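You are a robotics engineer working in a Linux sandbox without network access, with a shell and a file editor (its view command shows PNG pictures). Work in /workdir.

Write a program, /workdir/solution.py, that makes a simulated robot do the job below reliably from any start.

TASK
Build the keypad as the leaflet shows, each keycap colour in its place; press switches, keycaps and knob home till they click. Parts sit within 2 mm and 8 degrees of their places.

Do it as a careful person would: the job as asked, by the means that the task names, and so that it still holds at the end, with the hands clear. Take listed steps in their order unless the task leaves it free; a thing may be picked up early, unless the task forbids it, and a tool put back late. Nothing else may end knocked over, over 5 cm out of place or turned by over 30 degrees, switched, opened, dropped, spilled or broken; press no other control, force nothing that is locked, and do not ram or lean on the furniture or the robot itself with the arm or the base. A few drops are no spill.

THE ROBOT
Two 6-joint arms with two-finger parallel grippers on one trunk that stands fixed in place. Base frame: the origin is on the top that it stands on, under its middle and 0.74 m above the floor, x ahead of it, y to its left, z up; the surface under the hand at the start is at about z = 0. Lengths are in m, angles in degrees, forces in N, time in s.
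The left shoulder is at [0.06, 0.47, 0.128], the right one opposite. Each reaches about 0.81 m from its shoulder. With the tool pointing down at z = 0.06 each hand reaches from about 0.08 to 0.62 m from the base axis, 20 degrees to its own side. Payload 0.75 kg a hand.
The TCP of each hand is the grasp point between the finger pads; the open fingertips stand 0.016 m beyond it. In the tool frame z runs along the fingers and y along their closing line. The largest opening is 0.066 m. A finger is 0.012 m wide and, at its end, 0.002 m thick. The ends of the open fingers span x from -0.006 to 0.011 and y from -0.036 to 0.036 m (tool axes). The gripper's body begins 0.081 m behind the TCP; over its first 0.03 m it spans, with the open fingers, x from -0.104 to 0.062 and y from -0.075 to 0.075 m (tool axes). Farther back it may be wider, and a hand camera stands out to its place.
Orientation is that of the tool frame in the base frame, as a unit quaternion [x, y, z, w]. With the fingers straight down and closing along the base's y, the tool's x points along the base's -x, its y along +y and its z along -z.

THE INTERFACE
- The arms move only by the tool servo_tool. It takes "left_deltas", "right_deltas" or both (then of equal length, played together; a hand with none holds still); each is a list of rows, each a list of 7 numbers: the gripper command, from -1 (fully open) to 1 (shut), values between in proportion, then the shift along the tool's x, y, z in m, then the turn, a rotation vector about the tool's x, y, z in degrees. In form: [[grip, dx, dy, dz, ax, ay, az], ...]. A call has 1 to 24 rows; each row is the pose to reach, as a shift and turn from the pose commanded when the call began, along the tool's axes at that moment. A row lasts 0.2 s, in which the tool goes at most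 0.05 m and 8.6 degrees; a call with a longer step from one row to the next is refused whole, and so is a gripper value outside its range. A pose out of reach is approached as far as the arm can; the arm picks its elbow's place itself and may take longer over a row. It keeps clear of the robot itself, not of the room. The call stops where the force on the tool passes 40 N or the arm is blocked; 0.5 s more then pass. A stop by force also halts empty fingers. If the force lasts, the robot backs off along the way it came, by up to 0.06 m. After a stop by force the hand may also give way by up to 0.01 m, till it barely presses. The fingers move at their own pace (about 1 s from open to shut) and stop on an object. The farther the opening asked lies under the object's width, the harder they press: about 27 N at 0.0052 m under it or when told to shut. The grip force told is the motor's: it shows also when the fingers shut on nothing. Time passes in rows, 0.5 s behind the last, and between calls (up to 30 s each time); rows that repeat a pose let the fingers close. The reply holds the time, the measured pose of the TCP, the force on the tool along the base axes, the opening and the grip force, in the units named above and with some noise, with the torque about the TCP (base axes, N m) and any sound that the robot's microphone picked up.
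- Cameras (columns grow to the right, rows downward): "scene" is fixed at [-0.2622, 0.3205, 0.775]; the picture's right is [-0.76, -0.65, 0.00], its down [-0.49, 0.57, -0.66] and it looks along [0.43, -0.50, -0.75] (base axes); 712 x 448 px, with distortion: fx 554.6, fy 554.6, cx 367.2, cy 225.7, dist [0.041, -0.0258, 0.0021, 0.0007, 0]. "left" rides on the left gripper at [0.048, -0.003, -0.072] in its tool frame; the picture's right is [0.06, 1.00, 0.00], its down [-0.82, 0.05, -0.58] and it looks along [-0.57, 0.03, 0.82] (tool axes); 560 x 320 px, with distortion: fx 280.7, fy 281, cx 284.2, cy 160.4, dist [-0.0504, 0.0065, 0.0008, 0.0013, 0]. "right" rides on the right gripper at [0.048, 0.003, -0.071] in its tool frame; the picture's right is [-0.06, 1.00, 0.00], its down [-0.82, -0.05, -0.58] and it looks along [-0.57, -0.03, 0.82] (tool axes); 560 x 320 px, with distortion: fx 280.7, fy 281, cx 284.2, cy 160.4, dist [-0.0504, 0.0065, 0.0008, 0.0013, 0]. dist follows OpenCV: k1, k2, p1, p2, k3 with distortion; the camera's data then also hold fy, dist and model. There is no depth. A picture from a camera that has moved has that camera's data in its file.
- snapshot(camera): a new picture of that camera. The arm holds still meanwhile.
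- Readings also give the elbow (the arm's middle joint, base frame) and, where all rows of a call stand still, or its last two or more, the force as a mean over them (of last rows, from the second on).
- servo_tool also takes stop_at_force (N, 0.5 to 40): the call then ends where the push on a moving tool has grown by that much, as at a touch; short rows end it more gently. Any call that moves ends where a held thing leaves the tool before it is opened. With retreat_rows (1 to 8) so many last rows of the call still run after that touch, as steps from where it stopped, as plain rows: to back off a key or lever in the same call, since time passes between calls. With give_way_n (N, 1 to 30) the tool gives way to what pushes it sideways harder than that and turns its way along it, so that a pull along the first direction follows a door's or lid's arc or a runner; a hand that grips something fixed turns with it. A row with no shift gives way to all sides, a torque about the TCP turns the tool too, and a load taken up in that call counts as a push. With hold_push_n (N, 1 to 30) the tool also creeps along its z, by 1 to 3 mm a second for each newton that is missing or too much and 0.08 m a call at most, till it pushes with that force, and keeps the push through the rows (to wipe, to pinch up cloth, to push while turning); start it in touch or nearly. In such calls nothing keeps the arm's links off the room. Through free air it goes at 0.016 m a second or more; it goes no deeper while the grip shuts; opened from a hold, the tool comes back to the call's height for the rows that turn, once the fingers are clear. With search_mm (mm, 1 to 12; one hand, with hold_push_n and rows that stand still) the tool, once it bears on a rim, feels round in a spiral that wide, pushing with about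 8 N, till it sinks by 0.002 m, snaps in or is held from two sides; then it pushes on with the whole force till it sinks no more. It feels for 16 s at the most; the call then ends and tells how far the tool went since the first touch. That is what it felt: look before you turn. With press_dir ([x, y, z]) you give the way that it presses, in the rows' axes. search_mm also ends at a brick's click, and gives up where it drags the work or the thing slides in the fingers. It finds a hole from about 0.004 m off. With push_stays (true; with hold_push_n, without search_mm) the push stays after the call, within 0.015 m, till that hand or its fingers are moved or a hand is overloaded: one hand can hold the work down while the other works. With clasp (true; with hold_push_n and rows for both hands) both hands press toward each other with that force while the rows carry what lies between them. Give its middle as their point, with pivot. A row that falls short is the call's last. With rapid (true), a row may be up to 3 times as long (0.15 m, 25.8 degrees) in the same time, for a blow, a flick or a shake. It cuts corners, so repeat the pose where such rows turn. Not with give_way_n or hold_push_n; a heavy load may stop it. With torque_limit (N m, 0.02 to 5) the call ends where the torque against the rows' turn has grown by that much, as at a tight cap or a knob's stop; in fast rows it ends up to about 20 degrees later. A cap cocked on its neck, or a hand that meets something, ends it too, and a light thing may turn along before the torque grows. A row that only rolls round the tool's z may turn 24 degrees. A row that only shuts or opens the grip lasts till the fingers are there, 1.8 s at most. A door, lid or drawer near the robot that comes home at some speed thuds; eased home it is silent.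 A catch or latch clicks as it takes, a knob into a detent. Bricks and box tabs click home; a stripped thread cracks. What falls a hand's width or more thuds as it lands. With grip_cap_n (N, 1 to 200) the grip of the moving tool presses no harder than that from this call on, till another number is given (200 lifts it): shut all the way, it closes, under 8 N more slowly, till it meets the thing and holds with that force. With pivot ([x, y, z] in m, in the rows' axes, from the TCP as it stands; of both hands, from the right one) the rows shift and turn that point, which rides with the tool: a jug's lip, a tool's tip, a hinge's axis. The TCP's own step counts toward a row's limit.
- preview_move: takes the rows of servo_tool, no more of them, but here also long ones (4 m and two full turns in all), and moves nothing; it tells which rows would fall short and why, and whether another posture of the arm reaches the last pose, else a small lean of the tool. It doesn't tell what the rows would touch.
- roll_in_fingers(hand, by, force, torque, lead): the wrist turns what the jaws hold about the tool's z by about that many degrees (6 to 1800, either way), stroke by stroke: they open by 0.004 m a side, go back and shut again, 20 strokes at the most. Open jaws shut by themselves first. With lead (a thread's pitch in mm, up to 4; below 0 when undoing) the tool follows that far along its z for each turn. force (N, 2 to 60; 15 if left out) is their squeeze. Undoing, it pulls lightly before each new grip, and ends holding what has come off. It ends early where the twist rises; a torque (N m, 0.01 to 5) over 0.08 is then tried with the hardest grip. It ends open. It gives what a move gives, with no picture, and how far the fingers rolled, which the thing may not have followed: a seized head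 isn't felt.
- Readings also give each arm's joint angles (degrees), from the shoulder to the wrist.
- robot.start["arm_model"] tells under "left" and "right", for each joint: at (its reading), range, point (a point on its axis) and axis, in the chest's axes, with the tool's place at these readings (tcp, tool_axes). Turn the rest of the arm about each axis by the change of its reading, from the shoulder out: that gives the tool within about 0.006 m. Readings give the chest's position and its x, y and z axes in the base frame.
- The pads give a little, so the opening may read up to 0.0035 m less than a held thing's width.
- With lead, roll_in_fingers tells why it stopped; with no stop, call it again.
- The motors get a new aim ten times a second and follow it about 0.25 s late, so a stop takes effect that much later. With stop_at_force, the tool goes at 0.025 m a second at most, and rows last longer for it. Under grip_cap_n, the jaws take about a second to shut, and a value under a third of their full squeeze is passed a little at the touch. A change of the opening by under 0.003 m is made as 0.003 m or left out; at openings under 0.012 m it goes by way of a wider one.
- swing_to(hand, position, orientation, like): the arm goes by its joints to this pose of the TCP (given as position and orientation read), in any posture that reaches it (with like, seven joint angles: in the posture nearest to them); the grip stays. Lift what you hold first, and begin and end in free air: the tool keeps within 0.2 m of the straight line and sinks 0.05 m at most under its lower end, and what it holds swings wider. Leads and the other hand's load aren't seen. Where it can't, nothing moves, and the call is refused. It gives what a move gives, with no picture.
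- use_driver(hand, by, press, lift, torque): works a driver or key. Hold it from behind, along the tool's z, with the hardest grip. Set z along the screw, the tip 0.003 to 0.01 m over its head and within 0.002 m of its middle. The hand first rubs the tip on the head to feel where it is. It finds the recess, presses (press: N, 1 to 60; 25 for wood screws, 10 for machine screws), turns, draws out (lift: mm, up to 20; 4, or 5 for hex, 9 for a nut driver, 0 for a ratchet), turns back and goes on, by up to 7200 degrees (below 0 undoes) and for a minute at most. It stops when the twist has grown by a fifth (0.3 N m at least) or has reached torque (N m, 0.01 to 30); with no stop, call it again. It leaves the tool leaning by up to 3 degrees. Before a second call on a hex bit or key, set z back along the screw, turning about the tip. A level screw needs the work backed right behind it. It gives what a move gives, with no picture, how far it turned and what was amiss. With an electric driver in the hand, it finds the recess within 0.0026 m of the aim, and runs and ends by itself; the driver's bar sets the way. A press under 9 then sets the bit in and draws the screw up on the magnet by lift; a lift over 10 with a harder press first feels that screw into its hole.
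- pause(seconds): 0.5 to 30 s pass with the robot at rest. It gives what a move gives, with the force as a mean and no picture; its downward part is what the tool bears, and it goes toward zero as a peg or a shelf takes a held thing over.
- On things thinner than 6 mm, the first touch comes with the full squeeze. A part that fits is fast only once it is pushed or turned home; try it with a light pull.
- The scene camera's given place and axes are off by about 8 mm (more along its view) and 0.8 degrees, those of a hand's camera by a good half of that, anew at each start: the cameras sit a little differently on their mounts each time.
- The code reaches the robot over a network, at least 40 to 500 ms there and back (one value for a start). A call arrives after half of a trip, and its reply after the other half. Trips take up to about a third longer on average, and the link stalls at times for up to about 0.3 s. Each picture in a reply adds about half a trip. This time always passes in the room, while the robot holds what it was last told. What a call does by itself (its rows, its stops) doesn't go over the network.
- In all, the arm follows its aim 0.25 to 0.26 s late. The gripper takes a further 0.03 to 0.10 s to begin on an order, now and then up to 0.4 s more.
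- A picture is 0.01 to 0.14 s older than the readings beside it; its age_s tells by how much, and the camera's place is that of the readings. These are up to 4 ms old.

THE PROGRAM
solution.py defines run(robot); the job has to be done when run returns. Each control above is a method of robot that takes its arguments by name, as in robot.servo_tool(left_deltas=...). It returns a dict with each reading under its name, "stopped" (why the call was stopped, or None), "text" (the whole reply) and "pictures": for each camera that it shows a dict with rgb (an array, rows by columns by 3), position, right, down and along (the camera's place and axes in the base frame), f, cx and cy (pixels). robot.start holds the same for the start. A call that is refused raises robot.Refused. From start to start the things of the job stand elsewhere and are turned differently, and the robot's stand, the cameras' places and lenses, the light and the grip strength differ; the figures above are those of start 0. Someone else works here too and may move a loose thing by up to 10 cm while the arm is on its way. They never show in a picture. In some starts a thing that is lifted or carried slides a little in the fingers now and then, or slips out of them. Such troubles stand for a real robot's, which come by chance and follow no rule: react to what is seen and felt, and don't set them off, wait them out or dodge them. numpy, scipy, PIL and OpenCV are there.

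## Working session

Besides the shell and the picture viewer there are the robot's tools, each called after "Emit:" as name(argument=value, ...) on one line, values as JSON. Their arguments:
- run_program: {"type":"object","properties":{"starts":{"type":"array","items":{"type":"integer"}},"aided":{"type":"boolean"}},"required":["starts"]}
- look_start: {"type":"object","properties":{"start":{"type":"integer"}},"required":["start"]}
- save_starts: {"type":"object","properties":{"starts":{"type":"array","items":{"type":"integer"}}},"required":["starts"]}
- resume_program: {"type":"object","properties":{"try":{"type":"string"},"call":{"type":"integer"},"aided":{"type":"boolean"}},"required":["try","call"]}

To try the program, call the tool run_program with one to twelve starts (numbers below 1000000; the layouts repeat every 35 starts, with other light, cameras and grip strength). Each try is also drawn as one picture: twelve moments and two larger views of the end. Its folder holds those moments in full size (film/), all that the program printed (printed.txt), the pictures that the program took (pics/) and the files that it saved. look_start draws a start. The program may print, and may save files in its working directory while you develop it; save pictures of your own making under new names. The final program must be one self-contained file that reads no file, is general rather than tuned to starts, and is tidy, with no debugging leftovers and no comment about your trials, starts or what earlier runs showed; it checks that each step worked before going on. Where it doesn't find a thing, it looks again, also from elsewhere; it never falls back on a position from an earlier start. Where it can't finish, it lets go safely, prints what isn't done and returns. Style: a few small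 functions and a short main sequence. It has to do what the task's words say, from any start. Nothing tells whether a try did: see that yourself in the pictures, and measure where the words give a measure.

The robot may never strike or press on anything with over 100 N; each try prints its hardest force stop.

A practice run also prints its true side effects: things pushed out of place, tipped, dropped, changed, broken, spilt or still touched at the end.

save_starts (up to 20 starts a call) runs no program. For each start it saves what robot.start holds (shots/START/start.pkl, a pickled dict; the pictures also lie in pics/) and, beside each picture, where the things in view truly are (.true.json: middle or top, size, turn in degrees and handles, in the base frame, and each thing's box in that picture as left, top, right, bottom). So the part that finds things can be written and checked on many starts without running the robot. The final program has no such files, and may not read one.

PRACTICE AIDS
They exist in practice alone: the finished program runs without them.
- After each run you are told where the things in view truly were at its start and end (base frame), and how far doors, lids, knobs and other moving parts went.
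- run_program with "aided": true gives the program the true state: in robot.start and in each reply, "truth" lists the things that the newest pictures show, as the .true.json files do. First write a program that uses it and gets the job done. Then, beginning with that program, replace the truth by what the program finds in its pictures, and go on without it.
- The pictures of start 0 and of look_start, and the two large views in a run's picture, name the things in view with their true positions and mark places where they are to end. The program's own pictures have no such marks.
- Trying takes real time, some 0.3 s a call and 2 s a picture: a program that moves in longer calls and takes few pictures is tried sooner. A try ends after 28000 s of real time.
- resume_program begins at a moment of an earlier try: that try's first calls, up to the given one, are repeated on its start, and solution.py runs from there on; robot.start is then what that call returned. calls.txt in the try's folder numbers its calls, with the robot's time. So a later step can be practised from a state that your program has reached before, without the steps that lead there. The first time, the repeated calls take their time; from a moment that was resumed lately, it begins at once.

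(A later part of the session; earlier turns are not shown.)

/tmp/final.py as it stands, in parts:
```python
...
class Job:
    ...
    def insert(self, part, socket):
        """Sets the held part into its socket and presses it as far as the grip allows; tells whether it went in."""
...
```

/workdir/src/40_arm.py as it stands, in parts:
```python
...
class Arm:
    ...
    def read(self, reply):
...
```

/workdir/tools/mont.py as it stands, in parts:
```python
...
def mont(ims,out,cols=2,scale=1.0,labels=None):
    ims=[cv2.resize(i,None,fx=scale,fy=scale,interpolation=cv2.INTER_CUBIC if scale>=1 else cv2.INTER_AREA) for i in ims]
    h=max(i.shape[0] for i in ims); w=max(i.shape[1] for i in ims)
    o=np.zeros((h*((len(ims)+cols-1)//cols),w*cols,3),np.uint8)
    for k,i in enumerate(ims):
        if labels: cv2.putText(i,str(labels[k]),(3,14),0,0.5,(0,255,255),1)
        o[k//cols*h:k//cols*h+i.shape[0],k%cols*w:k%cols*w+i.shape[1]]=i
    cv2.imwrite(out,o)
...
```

Emit:
run_program(starts=[107,108,110,112,114,116,119,127,130,131,136,139])

```text
start 107: the program ran to its end; ended at 855 s after 527 calls; force stops 0; side effects: none; picture: runs/042_start107/film.png
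truly, at the start (base frame, m): keypad case middle [0.276, -0.111, 0.016], turned -88.0 degrees; key switch middle [0.323, 0.001, 0.008], turned -95.0 degrees; red keycap middle [0.387, -0.133, 0.005], turned 122.0 degrees; key switch middle [0.37, -0.205, 0.008], turned 22.0 degrees; yellow keycap middle [0.213, -0.337, 0.005], turned -46.0 degrees; key switch middle [0.087, 0.009, 0.008], turned -48.0 degrees; green keycap middle [0.253, -0.015, 0.005], turned -22.0 degrees; key switch middle [0.135, -0.169, 0.008], turned 110.0 degrees; blue keycap middle [0.153, -0.107, 0.005], turned 126.0 degrees; key switch middle [0.396, -0.246, 0.008], turned 32.0 degrees; white keycap middle [0.402, -0.321, 0.005], turned 32.0 degrees; key switch middle [0.365, -0.065, 0.008], turned -38.0 degrees; purple keycap middle [0.16, -0.228, 0.005], turned -74.0 degrees; volume knob middle [0.23, 0.031, 0.008], turned 162.0 degrees; clock leaflet middle [0.567, 0.51, 0.133], turned -90.0 degrees; gold cover plate middle [0.373, 0.51, 0.014], turned -88.0 degrees
truly, at the end (base frame, m): keypad case middle [0.276, -0.111, 0.016], turned -88.0 degrees; key switch middle [0.254, -0.066, 0.021], turned -88.0 degrees; red keycap middle [0.294, -0.065, 0.03], turned 92.0 degrees; yellow keycap middle [0.295, -0.09, 0.03], turned 3.0 degrees; green keycap middle [0.296, -0.115, 0.03], turned 2.0 degrees; blue keycap middle [0.254, -0.066, 0.03], turned -177.0 degrees; white keycap middle [0.255, -0.091, 0.03], turned -178.0 degrees; key switch middle [0.294, -0.065, 0.021], turned 2.0 degrees; purple keycap middle [0.256, -0.116, 0.03], turned -87.0 degrees; volume knob middle [0.267, -0.154, 0.029], turned 145.0 degrees; gold cover plate middle [0.373, 0.51, 0.014], turned -88.0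 degrees; cover rest middle [0.373, 0.51, 0.006], turned -90.0 degrees; black sleeve middle [0.338, 0.335, 0.01], turned 90.0 degrees; round buzzer middle [0.283, 0.335, 0.006], turned -90.0 degrees; brass thumb nut middle [0.395, 0.33, 0.007], turned -90.0 degrees; controller chip middle [0.223, 0.335, 0.004], turned -85.0 degrees

start 108: the program ran to its end; ended at 824 s after 529 calls; force stops 0; side effects: none; picture: runs/042_start108/film.png
truly, at the start (base frame, m): keypad case middle [0.288, -0.032, 0.016], turned -32.0 degrees; key switch middle [0.413, 0.144, 0.008], turned -107.0 degrees; red keycap middle [0.358, -0.349, 0.005], turned 13.0 degrees; key switch middle [0.079, -0.114, 0.008], turned 42.0 degrees; yellow keycap middle [0.291, -0.199, 0.005], turned 129.0 degrees; key switch middle [0.248, -0.283, 0.008], turned 41.0 degrees; green keycap middle [0.154, -0.197, 0.005], turned 1.0 degrees; key switch middle [0.397, -0.258, 0.008], turned 127.0 degrees; blue keycap middle [0.153, -0.298, 0.005], turned -11.0 degrees; key switch middle [0.256, 0.172, 0.008], turned 22.0 degrees; white keycap middle [0.296, -0.246, 0.005], turned 47.0 degrees; key switch middle [0.356, -0.209, 0.008], turned 135.0 degrees; purple keycap middle [0.161, -0.351, 0.005], turned 140.0 degrees; keypad leaflet middle [0.536, -0.204, 0.133], turned -94.0 degrees; blue timer module middle [0.283, 0.26, 0.006], turned -82.0 degrees; brass thumb nut middle [0.395, 0.27, 0.007], turned -90.0 degrees
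truly, at the end (base frame, m): keypad case middle [0.287, -0.033, 0.016], turned -31.0 degrees; key switch middle [0.238, -0.026, 0.021], turned 59.0 degrees; red keycap middle [0.259, 0.008, 0.03], turned 59.0 degrees; yellow keycap middle [0.28, -0.005, 0.03], turned -122.0 degrees; key switch middle [0.259, 0.008, 0.021], turned 59.0 degrees; green keycap middle [0.301, -0.018, 0.03], turned 59.0 degrees; blue keycap middle [0.238, -0.026, 0.03], turned -31.0 degrees; white keycap middle [0.259, -0.039, 0.03], turned 148.0 degrees; purple keycap middle [0.281, -0.052, 0.03], turned -121.0 degrees; volume knob middle [0.318, -0.063, 0.029], turned -129.0 degrees; round buzzer middle [0.283, 0.335, 0.006], turned -90.0 degrees; black sleeve middle [0.338, 0.28, 0.01], turned 90.0 degrees; blue timer module middle [0.283, 0.26, 0.006], turned -82.0 degrees; red power module middle [0.223, 0.26, 0.008], turned -96.0 degrees; keypad leaflet middle [0.536, -0.204, 0.133], turned -94.0 degrees

start 110: the program ran to its end; ended at 808 s after 525 calls; force stops 0; side effects: none; picture: runs/042_start110/film.png
truly, at the start (base frame, m): keypad case middle [0.25, -0.167, 0.016], turned 83.0 degrees; key switch middle [0.329, 0.013, 0.008], turned 25.0 degrees; red keycap middle [0.128, -0.349, 0.005], turned 148.0 degrees; key switch middle [0.158, -0.079, 0.008], turned -89.0 degrees; yellow keycap middle [0.333, -0.216, 0.005], turned 8.0 degrees; key switch middle [0.142, 0.059, 0.008], turned 22.0 degrees; green keycap middle [0.276, -0.326, 0.005], turned -9.0 degrees; key switch middle [0.429, -0.012, 0.008], turned -11.0 degrees; blue keycap middle [0.423, -0.27, 0.005], turned -100.0 degrees; key switch middle [0.353, -0.037, 0.008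], turned -152.0 degrees; white keycap middle [0.333, -0.286, 0.005], turned -78.0 degrees; key switch middle [0.237, -0.067, 0.008], turned -178.0 degrees; purple keycap middle [0.204, -0.266, 0.005], turned -153.0 degrees; volume knob middle [0.367, -0.413, 0.008], turned 144.0 degrees; gold cover plate middle [0.373, 0.51, 0.014], turned -88.0 degrees; cover rest middle [0.373, 0.51, 0.006], turned -90.0 degrees
truly, at the end (base frame, m): keypad case middle [0.25, -0.168, 0.016], turned 83.0 degrees; red keycap middle [0.224, -0.211, 0.03], turned 173.0 degrees; yellow keycap middle [0.227, -0.186, 0.03], turned 83.0 degrees; green keycap middle [0.231, -0.161, 0.03], turned 83.0 degrees; blue keycap middle [0.264, -0.216, 0.03], turned -97.0 degrees; white keycap middle [0.267, -0.191, 0.03], turned -7.0 degrees; purple keycap middle [0.27, -0.166, 0.03], turned -97.0 degrees; volume knob middle [0.265, -0.127, 0.029], turned -160.0 degrees; gold cover plate middle [0.373, 0.51, 0.014], turned -88.0 degrees; cover rest middle [0.373, 0.51, 0.006], turned -90.0 degrees; black sleeve middle [0.338, 0.335, 0.01], turned 90.0 degrees; brass thumb nut middle [0.395, 0.33, 0.007], turned -90.0 degrees; black sleeve middle [0.338, 0.28, 0.01], turned 90.0 degrees; brass thumb nut middle [0.395, 0.27, 0.007], turned -90.0 degrees; clock leaflet middle [0.567, 0.51, 0.133], turned -90.0 degrees; blue timer module middle [0.283, 0.26, 0.006], turned -82.0 degrees

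start 112: the program ran to its end; ended at 787 s after 532 calls; force stops 0; side effects: none; picture: runs/042_start112/film.png
truly, at the start (base frame, m): keypad case middle [0.23, -0.033, 0.016], turned 24.0 degrees; key switch middle [0.344, -0.126, 0.008], turned 140.0 degrees; red keycap middle [0.048, -0.328, 0.005], turned -12.0 degrees; key switch middle [0.118, -0.073, 0.008], turned -127.0 degrees; yellow keycap middle [0.275, -0.219, 0.005], turned -88.0 degrees; key switch middle [0.25, -0.143, 0.008], turned 64.0 degrees; green keycap middle [0.327, -0.288, 0.005], turned 149.0 degrees; key switch middle [0.214, -0.251, 0.008], turned 41.0 degrees; blue keycap middle [0.293, -0.345, 0.005], turned -116.0 degrees; key switch middle [0.372, 0.088, 0.008], turned 148.0 degrees; white keycap middle [0.251, -0.337, 0.005], turned 169.0 degrees; key switch middle [0.244, 0.064, 0.008], turned 137.0 degrees; purple keycap middle [0.225, -0.436, 0.005], turned -151.0 degrees; volume knob middle [0.077, -0.204, 0.008], turned 108.0 degrees; clock leaflet middle [0.517, 0.51, 0.133], turned -90.0 degrees; gold cover plate middle [0.323, 0.51, 0.014], turned -88.0 degrees
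truly, at the end (base frame, m): keypad case middle [0.23, -0.034, 0.016], turned 25.0 degrees; key switch middle [0.225, -0.015, 0.021], turned 116.0 degrees; red keycap middle [0.18, -0.036, 0.03], turned -65.0 degrees; yellow keycap middle [0.202, -0.025, 0.03], turned -65.0 degrees; key switch middle [0.202, -0.025, 0.021], turned 25.0 degrees; green keycap middle [0.225, -0.015, 0.03], turned 116.0 degrees; blue keycap middle [0.197, -0.072, 0.03], turned -64.0 degrees; key switch middle [0.22, -0.062, 0.021], turned 116.0 degrees; white keycap middle [0.22, -0.062, 0.03], turned -155.0 degrees; key switch middle [0.197, -0.072, 0.021], turned -155.0 degrees; purple keycap middle [0.242, -0.051, 0.03], turned -154.0 degrees; volume knob middle [0.272, -0.026, 0.029], turned 163.0 degrees; brass thumb nut middle [0.345, 0.33, 0.007], turned -90.0 degrees; clock leaflet middle [0.517, 0.51, 0.133], turned -90.0 degrees; black sleeve middle [0.288, 0.28, 0.01], turned 90.0 degrees; brass thumb nut middle [0.345, 0.27, 0.007], turned -90.0 degrees

start 114: the program ran to its end; ended at 818 s after 491 calls; force stops 0; side effects: none; picture: runs/042_start114/film.png
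truly, at the start (base frame, m): keypad case middle [0.172, -0.239, 0.016], turned 81.0 degrees; key switch middle [0.439, 0.054, 0.008], turned -95.0 degrees; red keycap middle [0.295, -0.304, 0.005], turned -165.0 degrees; key switch middle [0.067, 0.113, 0.008], turned -126.0 degrees; yellow keycap middle [0.331, -0.275, 0.005], turned 0.0 degrees; key switch middle [0.197, -0.076, 0.008], turned 41.0 degrees; green keycap middle [0.312, -0.383, 0.005], turned 29.0 degrees; key switch middle [0.279, -0.203, 0.008], turned -158.0 degrees; blue keycap middle [0.399, -0.281, 0.005], turned -135.0 degrees; key switch middle [0.243, 0.026, 0.008], turned -18.0 degrees; white keycap middle [0.215, -0.438, 0.005], turned 62.0 degrees; key switch middle [0.362, -0.082, 0.008], turned 57.0 degrees; purple keycap middle [0.325, -0.232, 0.005], turned -172.0 degrees; volume knob middle [0.288, -0.119, 0.008], turned -14.0 degrees; gold cover plate middle [0.373, 0.51, 0.014], turned -88.0 degrees; cover rest middle [0.373, 0.51, 0.006], turned -90.0 degrees
truly, at the end (base frame, m): keypad case middle [0.172, -0.239, 0.016], turned 80.0 degrees; red keycap middle [0.145, -0.281, 0.03], turned -99.0 degrees; key switch middle [0.192, -0.239, 0.021], turned -10.0 degrees; yellow keycap middle [0.149, -0.257, 0.03], turned 80.0 degrees; green keycap middle [0.153, -0.232, 0.03], turned 81.0 degrees; key switch middle [0.153, -0.232, 0.021], turned -100.0 degrees; blue keycap middle [0.184, -0.288, 0.03], turned -99.0 degrees; white keycap middle [0.188, -0.263, 0.03], turned 171.0 degrees; purple keycap middle [0.192, -0.239, 0.03], turned -100.0 degrees; volume knob middle [0.189, -0.199, 0.029], turned -4.0 degrees; gold cover plate middle [0.373, 0.51, 0.014], turned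 -88.0 degrees; clock leaflet middle [0.567, 0.51, 0.133], turned -90.0 degrees; brass thumb nut middle [0.395, 0.27, 0.007], turned -90.0 degrees; keypad leaflet middle [0.571, -0.154, 0.133], turned -89.0 degrees

start 116: the program ran to its end; ended at 738 s after 557 calls; force stops 0; side effects: none; picture: runs/042_start116/film.png
truly, at the start (base frame, m): keypad case middle [0.337, -0.03, 0.016], turned -98.0 degrees; key switch middle [0.161, -0.176, 0.008], turned -149.0 degrees; red keycap middle [0.234, -0.158, 0.005], turned 59.0 degrees; key switch middle [0.247, 0.139, 0.008], turned 72.0 degrees; yellow keycap middle [0.386, -0.203, 0.005], turned 138.0 degrees; key switch middle [0.215, 0.072, 0.008], turned 88.0 degrees; green keycap middle [0.18, -0.375, 0.005], turned -17.0 degrees; key switch middle [0.385, 0.123, 0.008], turned -78.0 degrees; blue keycap middle [0.174, -0.083, 0.005], turned 141.0 degrees; key switch middle [0.175, 0.07, 0.008], turned -137.0 degrees; white keycap middle [0.188, -0.219, 0.005], turned 62.0 degrees; key switch middle [0.249, 0.055, 0.008], turned -10.0 degrees; purple keycap middle [0.238, -0.338, 0.005], turned 160.0 degrees; volume knob middle [0.333, -0.281, 0.008], turned 2.0 degrees; clock leaflet middle [0.567, 0.51, 0.133], turned -90.0 degrees; gold cover plate middle [0.373, 0.51, 0.014], turned -88.0 degrees
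truly, at the end (base frame, m): keypad case middle [0.336, -0.031, 0.016], turned -97.0 degrees; key switch middle [0.315, -0.032, 0.021], turned 173.0 degrees; red keycap middle [0.361, 0.012, 0.03], turned 82.0 degrees; key switch middle [0.355, -0.038, 0.021], turned 172.0 degrees; yellow keycap middle [0.358, -0.013, 0.03], turned 173.0 degrees; key switch middle [0.358, -0.013, 0.021], turned 83.0 degrees; green keycap middle [0.355, -0.038, 0.03], turned 173.0 degrees; key switch middle [0.322, 0.017, 0.021], turned -98.0 degrees; blue keycap middle [0.322, 0.017, 0.03], turned 172.0 degrees; key switch middle [0.318, -0.008, 0.021], turned 172.0 degrees; white keycap middle [0.318, -0.008, 0.03], turned 82.0 degrees; key switch middle [0.361, 0.012, 0.021], turned -8.0 degrees; purple keycap middle [0.315, -0.032, 0.03], turned 173.0 degrees; volume knob middle [0.32, -0.071, 0.029], turned 25.0 degrees; brass thumb nut middle [0.395, 0.33, 0.007], turned -90.0 degrees; black sleeve middle [0.338, 0.28, 0.01], turned 90.0 degrees

start 119: the program ran to its end; ended at 3155 s after 1804 calls; force stops 5, the hardest at 43 N; side effects: none; picture: runs/042_start119/film.png
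truly, at the start (base frame, m): keypad case middle [0.203, -0.093, 0.016], turned -88.0 degrees; key switch middle [0.255, 0.032, 0.008], turned -76.0 degrees; red keycap middle [0.345, -0.154, 0.005], turned 176.0 degrees; key switch middle [0.297, -0.235, 0.008], turned 56.0 degrees; yellow keycap middle [0.293, -0.013, 0.005], turned -123.0 degrees; key switch middle [0.176, 0.091, 0.008], turned 127.0 degrees; green keycap middle [0.269, -0.402, 0.005], turned -165.0 degrees; key switch middle [0.245, -0.269, 0.008], turned 5.0 degrees; blue keycap middle [0.188, -0.244, 0.005], turned 49.0 degrees; key switch middle [0.1, 0.039, 0.008], turned -134.0 degrees; white keycap middle [0.325, -0.088, 0.005], turned -134.0 degrees; key switch middle [0.085, -0.051, 0.008], turned 55.0 degrees; purple keycap middle [0.089, -0.106, 0.005], turned 157.0 degrees; volume knob middle [0.164, -0.311, 0.008], turned 5.0 degrees; clock leaflet middle [0.517, 0.51, 0.133], turned -90.0 degrees; gold cover plate middle [0.323, 0.51, 0.014], turned -88.0 degrees
truly, at the end (base frame, m): keypad case middle [0.192, 0.0, 0.016], turned -105.0 degrees; key switch middle [0.224, 0.039, 0.021], turned 165.0 degrees; red keycap middle [0.224, 0.039, 0.03], turned 165.0 degrees; key switch middle [0.185, 0.05, 0.021], turned 75.0 degrees; yellow keycap middle [0.217, 0.015, 0.03], turned -105.0 degrees; key switch middle [0.217, 0.015, 0.021], turned 75.0 degrees; green keycap middle [0.21, -0.009, 0.03], turned -106.0 degrees; key switch middle [0.21, -0.009, 0.021], turned 165.0 degrees; blue keycap middle [0.185, 0.05, 0.03], turned -16.0 degrees; key switch middle [0.178, 0.026, 0.021], turned -105.0 degrees; white keycap middle [0.178, 0.026, 0.03], turned 164.0 degrees; key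 switch middle [0.172, 0.001, 0.021], turned -16.0 degrees; purple keycap middle [0.172, 0.001, 0.03], turned -106.0 degrees; volume knob middle [0.171, -0.038, 0.029], turned 15.0 degrees; gold cover plate middle [0.323, 0.51, 0.014], turned -88.0 degrees; cover rest middle [0.323, 0.51, 0.006], turned -90.0 degrees

start 127: the program ran to its end; ended at 1132 s after 687 calls; force stops 0; side effects: none; picture: runs/042_start127/film.png
truly, at the start (base frame, m): keypad case middle [0.161, 0.005, 0.016], turned -161.0 degrees; key switch middle [0.1, 0.091, 0.008], turned -131.0 degrees; red keycap middle [0.287, -0.185, 0.005], turned 117.0 degrees; key switch middle [0.111, -0.141, 0.008], turned 149.0 degrees; yellow keycap middle [0.303, -0.24, 0.005], turned 29.0 degrees; key switch middle [0.211, 0.208, 0.008], turned 114.0 degrees; green keycap middle [0.227, -0.243, 0.005], turned 99.0 degrees; key switch middle [0.257, 0.17, 0.008], turned -50.0 degrees; blue keycap middle [0.24, -0.435, 0.005], turned -98.0 degrees; key switch middle [0.276, -0.072, 0.008], turned -166.0 degrees; white keycap middle [0.091, -0.353, 0.005], turned -46.0 degrees; key switch middle [0.368, 0.063, 0.008], turned -43.0 degrees; purple keycap middle [0.187, -0.409, 0.005], turned 121.0 degrees; volume knob middle [0.242, -0.481, 0.008], turned 165.0 degrees; clock leaflet middle [0.567, 0.51, 0.133], turned -90.0 degrees; gold cover plate middle [0.373, 0.51, 0.014], turned -88.0 degrees
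truly, at the end (base frame, m): keypad case middle [0.161, 0.004, 0.016], turned -160.0 degrees; key switch middle [0.151, 0.022, 0.021], turned -160.0 degrees; red keycap middle [0.211, 0.001, 0.03], turned -161.0 degrees; key switch middle [0.198, 0.038, 0.021], turned -160.0 degrees; yellow keycap middle [0.188, -0.008, 0.03], turned 20.0 degrees; key switch middle [0.175, 0.03, 0.021], turned 20.0 degrees; green keycap middle [0.164, -0.016, 0.03], turned 20.0 degrees; key switch middle [0.164, -0.016, 0.021], turned 19.0 degrees; blue keycap middle [0.198, 0.038, 0.03], turned 20.0 degrees; white keycap middle [0.175, 0.03, 0.03], turned 20.0 degrees; purple keycap middle [0.151, 0.022, 0.03], turned 110.0 degrees; volume knob middle [0.119, -0.001, 0.029], turned 173.0 degrees; gold cover plate middle [0.373, 0.51, 0.014], turned -88.0 degrees; clock base middle [0.253, 0.51, 0.024], turned -90.0 degrees; cover rest middle [0.373, 0.51, 0.006], turned -90.0 degrees; black sleeve middle [0.338, 0.335, 0.01], turned 90.0 degrees

start 130: the program ran to its end; ended at 705 s after 488 calls; force stops 0; side effects: none; picture: runs/042_start130/film.png
truly, at the start (base frame, m): keypad case middle [0.065, -0.159, 0.016], turned -2.0 degrees; key switch middle [0.252, -0.147, 0.008], turned 112.0 degrees; red keycap middle [0.218, -0.395, 0.005], turned -171.0 degrees; key switch middle [0.138, 0.102, 0.008], turned -26.0 degrees; yellow keycap middle [0.317, -0.118, 0.005], turned 143.0 degrees; key switch middle [0.258, 0.074, 0.008], turned -48.0 degrees; green keycap middle [0.297, -0.257, 0.005], turned -124.0 degrees; key switch middle [0.167, -0.212, 0.008], turned 164.0 degrees; blue keycap middle [0.141, -0.284, 0.005], turned 152.0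 degrees; key switch middle [0.228, -0.08, 0.008], turned 29.0 degrees; white keycap middle [0.074, -0.011, 0.005], turned -165.0 degrees; key switch middle [0.344, 0.059, 0.008], turned -111.0 degrees; purple keycap middle [0.367, -0.17, 0.005], turned -18.0 degrees; volume knob middle [0.228, -0.224, 0.008], turned 136.0 degrees; clock leaflet middle [0.517, 0.51, 0.133], turned -90.0 degrees; brass thumb nut middle [0.345, 0.27, 0.007], turned -90.0 degrees
truly, at the end (base frame, m): keypad case middle [0.067, -0.161, 0.016], turned -1.0 degrees; red keycap middle [0.021, -0.141, 0.03], turned 92.0 degrees; yellow keycap middle [0.046, -0.141, 0.03], turned 0.0 degrees; green keycap middle [0.071, -0.141, 0.03], turned 180.0 degrees; blue keycap middle [0.021, -0.181, 0.03], turned 90.0 degrees; white keycap middle [0.046, -0.181, 0.03], turned 180.0 degrees; purple keycap middle [0.071, -0.181, 0.03], turned 90.0 degrees; volume knob middle [0.109, -0.171, 0.029], turned 94.0 degrees; clock leaflet middle [0.517, 0.51, 0.133], turned -90.0 degrees; brass thumb nut middle [0.345, 0.27, 0.007], turned -90.0 degrees; keypad leaflet middle [0.495, -0.104, 0.133], turned -89.0 degrees

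start 131: the program ran to its end; ended at 947 s after 688 calls; force stops 0; side effects: none; picture: runs/042_start131/film.png
truly, at the start (base frame, m): keypad case middle [0.307, -0.191, 0.016], turned -81.0 degrees; key switch middle [0.367, -0.385, 0.008], turned 22.0 degrees; red keycap middle [0.141, -0.252, 0.005], turned -141.0 degrees; key switch middle [0.393, -0.219, 0.008], turned -42.0 degrees; yellow keycap middle [0.381, 0.015, 0.005], turned 97.0 degrees; key switch middle [0.386, -0.131, 0.008], turned -153.0 degrees; green keycap middle [0.228, -0.126, 0.005], turned -42.0 degrees; key switch middle [0.267, -0.407, 0.008], turned -22.0 degrees; blue keycap middle [0.282, -0.314, 0.005], turned -61.0 degrees; key switch middle [0.306, 0.167, 0.008], turned 28.0 degrees; white keycap middle [0.256, -0.36, 0.005], turned -55.0 degrees; key switch middle [0.156, -0.162, 0.008], turned 1.0 degrees; purple keycap middle [0.464, -0.302, 0.005], turned 88.0 degrees; volume knob middle [0.185, -0.441, 0.008], turned -174.0 degrees; blue timer module middle [0.333, 0.21, 0.006], turned -82.0 degrees; red power module middle [0.273, 0.21, 0.008], turned -96.0 degrees
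truly, at the end (base frame, m): keypad case middle [0.307, -0.191, 0.016], turned -81.0 degrees; key switch middle [0.327, -0.192, 0.021], turned 99.0 degrees; red keycap middle [0.319, -0.143, 0.03], turned -171.0 degrees; key switch middle [0.323, -0.168, 0.021], turned 9.0 degrees; yellow keycap middle [0.323, -0.168, 0.03], turned -82.0 degrees; key switch middle [0.319, -0.143, 0.021], turned -171.0 degrees; green keycap middle [0.327, -0.192, 0.03], turned 9.0 degrees; key switch middle [0.284, -0.174, 0.021], turned -80.0 degrees; blue keycap middle [0.28, -0.149, 0.03], turned 9.0 degrees; key switch middle [0.288, -0.199, 0.021], turned -171.0 degrees; white keycap middle [0.284, -0.174, 0.03], turned 9.0 degrees; key switch middle [0.28, -0.149, 0.021], turned 9.0 degrees; purple keycap middle [0.288, -0.199, 0.03], turned 99.0 degrees; volume knob middle [0.303, -0.235, 0.029], turned -138.0 degrees; clock base middle [0.303, 0.46, 0.024], turned -90.0 degrees; gold cover plate middle [0.423, 0.46, 0.014], turned -88.0 degrees

start 136: the program ran to its end; ended at 1026 s after 708 calls; force stops 0; side effects: none; picture: runs/042_start136/film.png
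truly, at the start (base frame, m): keypad case middle [0.281, -0.107, 0.016], turned -127.0 degrees; key switch middle [0.371, -0.237, 0.008], turned -53.0 degrees; red keycap middle [0.394, -0.432, 0.005], turned -4.0 degrees; key switch middle [0.362, 0.046, 0.008], turned -109.0 degrees; yellow keycap middle [0.218, 0.046, 0.005], turned 38.0 degrees; key switch middle [0.289, 0.129, 0.008], turned -159.0 degrees; green keycap middle [0.395, -0.046, 0.005], turned 37.0 degrees; key switch middle [0.449, -0.239, 0.008], turned 158.0 degrees; blue keycap middle [0.438, -0.45, 0.005], turned -47.0 degrees; key switch middle [0.328, 0.124, 0.008], turned -139.0 degrees; white keycap middle [0.408, -0.249, 0.005], turned 96.0 degrees; key switch middle [0.115, 0.019, 0.008], turned -1.0 degrees; purple keycap middle [0.139, -0.174, 0.005], turned 65.0 degrees; volume knob middle [0.293, -0.229, 0.008], turned -163.0 degrees; blue timer module middle [0.333, 0.21, 0.006], turned -82.0 degrees; black sleeve middle [0.388, 0.23, 0.01], turned 90.0 degrees
truly, at the end (base frame, m): keypad case middle [0.28, -0.106, 0.016], turned -126.0 degrees; key switch middle [0.309, -0.101, 0.021], turned -37.0 degrees; red keycap middle [0.324, -0.081, 0.03], turned 54.0 degrees; key switch middle [0.294, -0.121, 0.021], turned -126.0 degrees; yellow keycap middle [0.309, -0.101, 0.03], turned 55.0 degrees; key switch middle [0.277, -0.077, 0.021], turned 54.0 degrees; green keycap middle [0.294, -0.121, 0.03], turned 54.0 degrees; key switch middle [0.324, -0.081, 0.021], turned 144.0 degrees; blue keycap middle [0.292, -0.057, 0.03], turned -35.0 degrees; key switch middle [0.292, -0.057, 0.021], turned 54.0 degrees; white keycap middle [0.277, -0.077, 0.03], turned 143.0 degrees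; key switch middle [0.262, -0.097, 0.021], turned 144.0 degrees; purple keycap middle [0.262, -0.097, 0.03], turned 54.0 degrees; volume knob middle [0.247, -0.134, 0.029], turned -139.0 degrees; brass thumb nut middle [0.445, 0.28, 0.007], turned -90.0 degrees; black sleeve middle [0.388, 0.23, 0.01], turned 90.0 degrees

start 139: the program ran to its end; ended at 1002 s after 667 calls; force stops 0; side effects: none; picture: runs/042_start139/film.png
truly, at the start (base frame, m): keypad case middle [0.328, -0.227, 0.016], turned -90.0 degrees; key switch middle [0.448, -0.06, 0.008], turned 18.0 degrees; red keycap middle [0.245, -0.34, 0.005], turned -75.0 degrees; key switch middle [0.249, -0.002, 0.008], turned 46.0 degrees; yellow keycap middle [0.171, -0.127, 0.005], turned -34.0 degrees; key switch middle [0.324, -0.02, 0.008], turned 29.0 degrees; green keycap middle [0.216, -0.172, 0.005], turned -169.0 degrees; key switch middle [0.463, -0.28, 0.008], turned 159.0 degrees; blue keycap middle [0.323, -0.33, 0.005], turned 101.0 degrees; key switch middle [0.425, -0.275, 0.008], turned -141.0 degrees; white keycap middle [0.348, -0.459, 0.005], turned 77.0 degrees; key switch middle [0.378, -0.084, 0.008], turned -92.0 degrees; purple keycap middle [0.194, -0.299, 0.005], turned 31.0 degrees; volume knob middle [0.324, -0.11, 0.008], turned -79.0 degrees; red power module middle [0.273, 0.16, 0.008], turned -96.0 degrees; blue timer module middle [0.333, 0.16, 0.006], turned -82.0 degrees
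truly, at the end (base frame, m): keypad case middle [0.327, -0.224, 0.016], turned -91.0 degrees; key switch middle [0.308, -0.178, 0.021], turned -91.0 degrees; red keycap middle [0.348, -0.179, 0.03], turned -1.0 degrees; key switch middle [0.347, -0.229, 0.021], turned 89.0 degrees; yellow keycap middle [0.347, -0.204, 0.03], turned -1.0 degrees; key switch middle [0.347, -0.204, 0.021], turned 89.0 degrees; green keycap middle [0.347, -0.229, 0.03], turned 179.0 degrees; key switch middle [0.307, -0.228, 0.021], turned 179.0 degrees; blue keycap middle [0.308, -0.178, 0.03], turned 179.0 degrees; key switch middle [0.307, -0.203, 0.021], turned -91.0 degrees; white keycap middle [0.307, -0.203, 0.03], turned 179.0 degrees; key switch middle [0.348, -0.179, 0.021], turned -91.0 degrees; purple keycap middle [0.307, -0.228, 0.03], turned 89.0 degrees; volume knob middle [0.316, -0.266, 0.029], turned 100.0 degrees; clock base middle [0.303, 0.41, 0.024], turned -90.0 degrees; gold cover plate middle [0.423, 0.41, 0.014], turned -88.0 degrees
```

View /workdir/runs/042_start119/film.png

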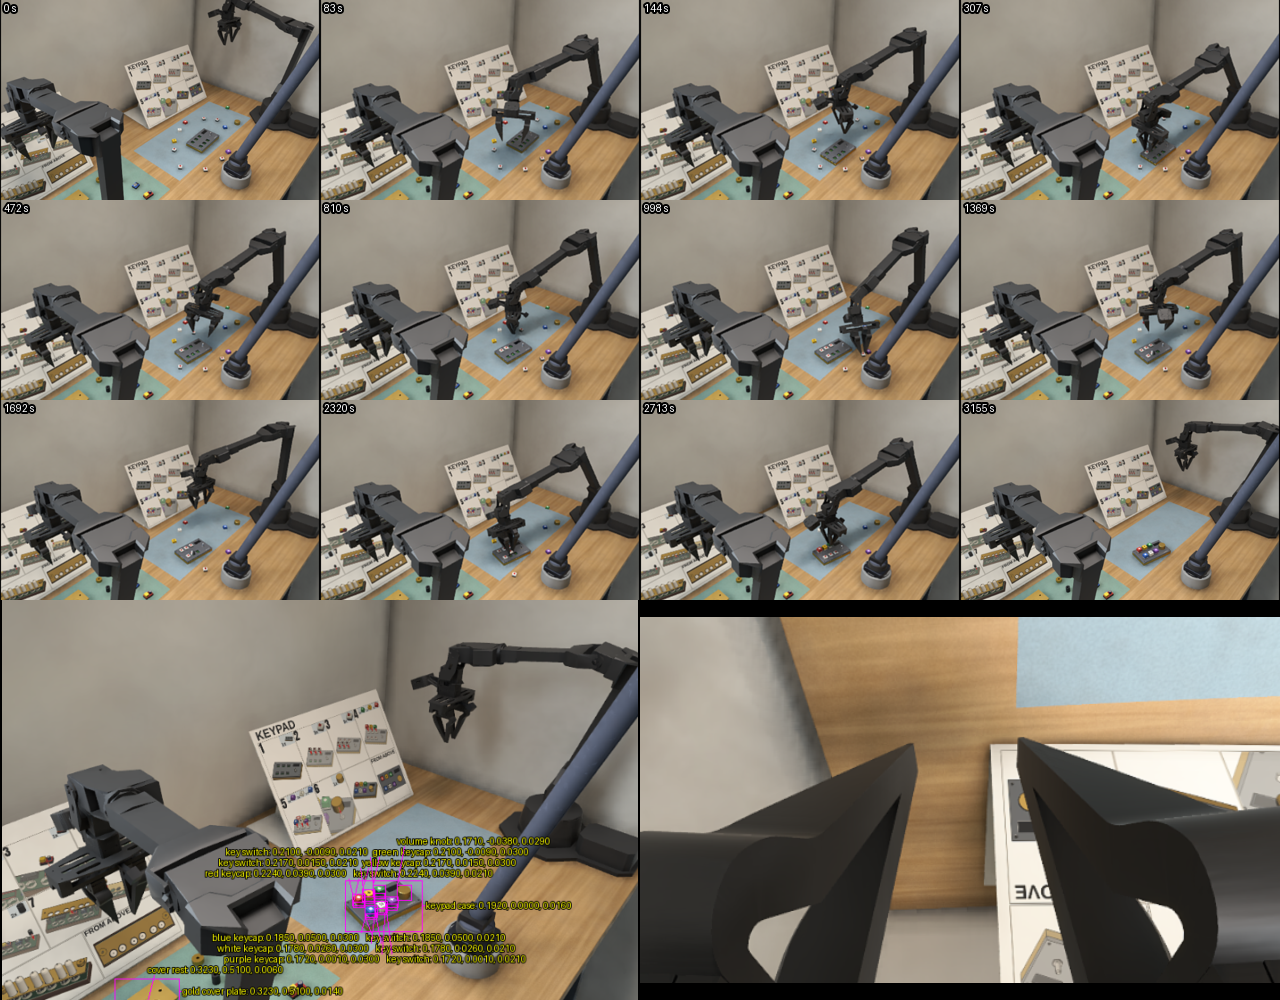

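```bash
cd /workdir; ls runs/042_start119 runs/042_start119/film; ls runs/042_start119/pics | wc -l; wc -c runs/042_*/printed.txt; grep -v -E "servo_tool$|snapshot$|preview_move$" runs/042_start119/calls.txt | head -40; cat > tools/ends.py <<'E'
import numpy as np
WANT={'red':(-46,20),'yellow':(-21,20),'green':(4,20),'blue':(-46,-20),'white':(-21,-20),'purple':(4,-20),'knob':(42.25,-10.15)}
def check(name,case,parts):
    x,y,a=case; c,s=np.cos(np.radians(a)),np.sin(np.radians(a)); worst=0;wt=0
    for k,p in zip(WANT,parts):
        d=np.array([p[0]-x,p[1]-y]); l=np.array([c*d[0]+s*d[1],-s*d[0]+c*d[1]]); worst=max(worst,np.linalg.norm(l-WANT[k]))
        if k!='knob': wt=max(wt,abs((p[2]-a+45)%90-45))
    print(name,'worst offset %.1f mm, worst turn %.0f deg'%(worst,wt))
E
python - <<'E'
exec(open('/workdir/tools/ends.py').read())
check(107,(276,-111,-88),[(294,-65,92),(295,-90,3),(296,-115,2),(254,-66,-177),(255,-91,-178),(256,-116,-87),(267,-154,0)])
check(108,(287,-33,-31),[(259,8,59),(280,-5,-122),(301,-18,59),(238,-26,-31),(259,-39,148),(281,-52,-121),(318,-63,0)])
check(110,(250,-168,83),[(224,-211,173),(227,-186,83),(231,-161,83),(264,-216,-97),(267,-191,-7),(270,-166,-97),(265,-127,0)])
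check(112,(230,-34,25),[(180,-36,-65),(202,-25,-65),(225,-15,116),(197,-72,-64),(220,-62,-155),(242,-51,-154),(272,-26,0)])
check(114,(172,-239,80),[(145,-281,-99),(149,-257,80),(153,-232,81),(184,-288,-99),(188,-263,171),(192,-239,-100),(189,-199,0)])
check(116,(336,-31,-97),[(361,12,82),(358,-13,173),(355,-38,173),(322,17,172),(318,-8,82),(315,-32,173),(320,-71,0)])
check(119,(192,0,-105),[(224,39,165),(217,15,-105),(210,-9,-106),(185,50,-16),(178,26,164),(172,1,-106),(171,-38,0)])
check(127,(161,4,-160),[(211,1,-161),(188,-8,20),(164,-16,20),(198,38,20),(175,30,20),(151,22,110),(119,-1,0)])
check(130,(67,-161,-1),[(21,-141,92),(46,-141,0),(71,-141,180),(21,-181,90),(46,-181,180),(71,-181,90),(109,-171,0)])
check(131,(307,-191,-81),[(319,-143,-171),(323,-168,-82),(327,-192,9),(280,-149,9),(284,-174,9),(288,-199,99),(303,-235,0)])
check(136,(280,-106,-126),[(324,-81,54),(309,-101,55),(294,-121,54),(292,-57,-35),(277,-77,143),(262,-97,54),(247,-134,0)])
check(139,(327,-224,-91),[(348,-179,-1),(347,-204,-1),(347,-229,179),(308,-178,179),(307,-203,179),(307,-228,89),(316,-266,0)])
E
```

```text
runs/042_start119:
calls.txt
film
film.png
pics
printed.txt
solution.py

runs/042_start119/film:
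00_0s.png
01_83s.png
02_144s.png
03_307s.png
04_472s.png
05_810s.png
06_998s.png
07_1369s.png
08_1692s.png
09_2320s.png
10_2713s.png
11_3155s.png
714
0 runs/042_start107/printed.txt
0 runs/042_start108/printed.txt
0 runs/042_start110/printed.txt
0 runs/042_start112/printed.txt
0 runs/042_start114/printed.txt
0 runs/042_start116/printed.txt
0 runs/042_start119/printed.txt
0 runs/042_start127/printed.txt
0 runs/042_start130/printed.txt
0 runs/042_start131/printed.txt
0 runs/042_start136/printed.txt
0 runs/042_start139/printed.txt
0 total
2 2.5 s swing_to
12 13.3 s swing_to
154 254.3 s swing_to
228 402.5 s swing_to
584 1006.9 s swing_to
761 1342.5 s swing_to
1141 2033.2 s swing_to
1150 2045.3 s swing_to
1203 2140.2 s swing_to
1212 2152.4 s swing_to
1270 2260.0 s swing_to
1598 2805.0 s swing_to
107 worst offset 0.8 mm, worst turn 1 deg
108 worst offset 1.1 mm, worst turn 1 deg
110 worst offset 0.7 mm, worst turn 0 deg
112 worst offset 1.2 mm, worst turn 1 deg
114 worst offset 0.9 mm, worst turn 1 deg
116 worst offset 1.0 mm, worst turn 1 deg
119 worst offset 0.8 mm, worst turn 1 deg
127 worst offset 1.2 mm, worst turn 1 deg
130 worst offset 0.9 mm, worst turn 3 deg
131 worst offset 1.0 mm, worst turn 1 deg
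136 worst offset 1.1 mm, worst turn 1 deg
139 worst offset 0.7 mm, worst turn 0 deg
```

```bash
cd /workdir; cat tools/mont.py; ls runs/042_start119/pics/*.png | sed 's/.*\///;s/_.*//' | sort -n | tr '\n' ' '; cat > tools/pm.py <<'E'
# python tools/pm.py RUN a b step cols scale [crop]
import sys,glob,cv2,os; sys.path.insert(0,'/workdir/tools')
from mont import mont
fs=sorted(((int(os.path.basename(f).split('_')[0]),f) for f in glob.glob(f'/workdir/runs/{sys.argv[1]}/pics/*.png')))
a,b,st,cols=map(int,sys.argv[2:6]); fs=[x for x in fs if a<=x[0]<=b][::st]
c=list(map(int,sys.argv[7].split(','))) if len(sys.argv)>7 else [0,0,560,320]
mont([cv2.imread(f)[c[1]:c[3],c[0]:c[2]].copy() for n,f in fs],'/workdir/out/m.png',cols,float(sys.argv[6]),[n for n,f in fs])
E
python tools/pm.py 042_start119 60 330 2 7 0.5 80,0,480,320
```

```text
import sys,cv2,numpy as np,glob
def mont(ims,out,cols=2,scale=1.0,labels=None):
    ims=[cv2.resize(i,None,fx=scale,fy=scale,interpolation=cv2.INTER_CUBIC if scale>=1 else cv2.INTER_AREA) for i in ims]
    h=max(i.shape[0] for i in ims); w=max(i.shape[1] for i in ims)
    o=np.zeros((h*((len(ims)+cols-1)//cols),w*cols,3),np.uint8)
    for k,i in enumerate(ims):
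        if labels: cv2.putText(i,str(labels[k]),(3,14),0,0.5,(0,255,255),1)
        o[k//cols*h:k//cols*h+i.shape[0],k%cols*w:k%cols*w+i.shape[1]]=i
    cv2.imwrite(out,o)
if __name__=='__main__':
    fs=sys.argv[4:]
    mont([cv2.imread(f) for f in fs],sys.argv[1],int(sys.argv[2]),float(sys.argv[3]),[f.split('/')[-1] for f in fs])
000 000 000 007 009 011 018 021 025 029 032 036 039 043 047 051 055 058 062 066 070 081 085 089 093 096 100 103 115 119 122 126 129 133 136 141 143 150 154 156 160 169 172 178 187 191 202 204 223 226 230 233 236 241 243 260 269 272 275 279 289 293 296 299 309 320 330 334 337 340 352 354 360 363 372 375 378 382 393 395 412 422 431 443 445 448 451 454 464 467 470 474 476 482 485 487 497 509 511 524 527 529 543 547 561 564 574 576 582 585 587 602 605 615 623 625 632 635 648 651 654 657 660 671 674 677 680 683 686 696 699 703 706 709 719 722 725 728 731 735 745 748 751 754 757 760 763 774 777 780 786 789 792 797 801 804 807 810 813 816 823 826 829 832 835 846 849 852 865 868 871 874 878 888 891 895 898 901 904 914 918 921 924 927 930 933 940 943 953 956 960 963 966 969 979 982 985 988 998 1008 1019 1022 1025 1031 1034 1037 1042 1052 1063 1064 1067 1070 1071 1078 1080 1086 1089 1091 1099 1104 1119 1122 1135 1137 1145 1148 1150 1164 1169 1178 1181 1189 1191 1197 1200 1202 1211 1213 1220 1229 1239 1244 1246 1258 1261 1263 1274 1276 1283 1292 1302 1307 1310 1326 1329 1331 1342 1344 1350 1353 1359 1362 1377 1384 1387 1393 1396 1402 1409 1414 1423 1433 1437 1439 1445 1449 1451 1459 1468 1471 1474 1477 1480 1490 1493 1496 1503 1505 1519 1523 1525 1529 1540 1542 1548 1551 1553 1557 1567 1569 1575 1578 1580 1584 1592 1594 1600 1603 1605 1610 1618 1620 1626 1629 1631 1635 1653 1655 1661 1675 1678 1681 1684 1694 1697 1700 1704 1714 1718 1720 1726 1729 1738 1750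 1752 1758 1761 1763 1767 1779 1781 1787 1790 1802 1804 1814 1817 1819 1823 1837 1839 1845 1848 1850 1858 1864 1868 
```

View /workdir/out/m.png

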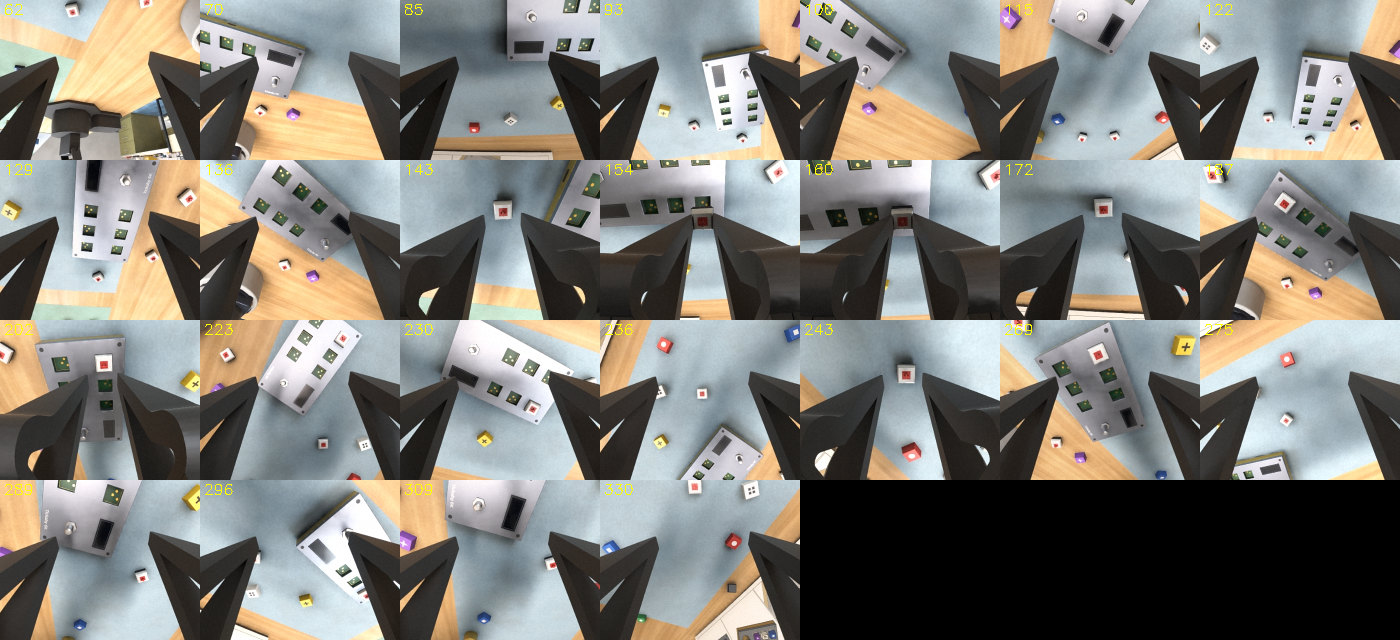

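```bash
cd /workdir; python tools/pm.py 042_start119 169 660 1 10 0.36 80,0,480,320; cp out/m.png out/m1.png; python tools/pm.py 042_start119 661 1400 1 12 0.3 80,0,480,320; cp out/m.png out/m2.png
```

```text
(no output)
```

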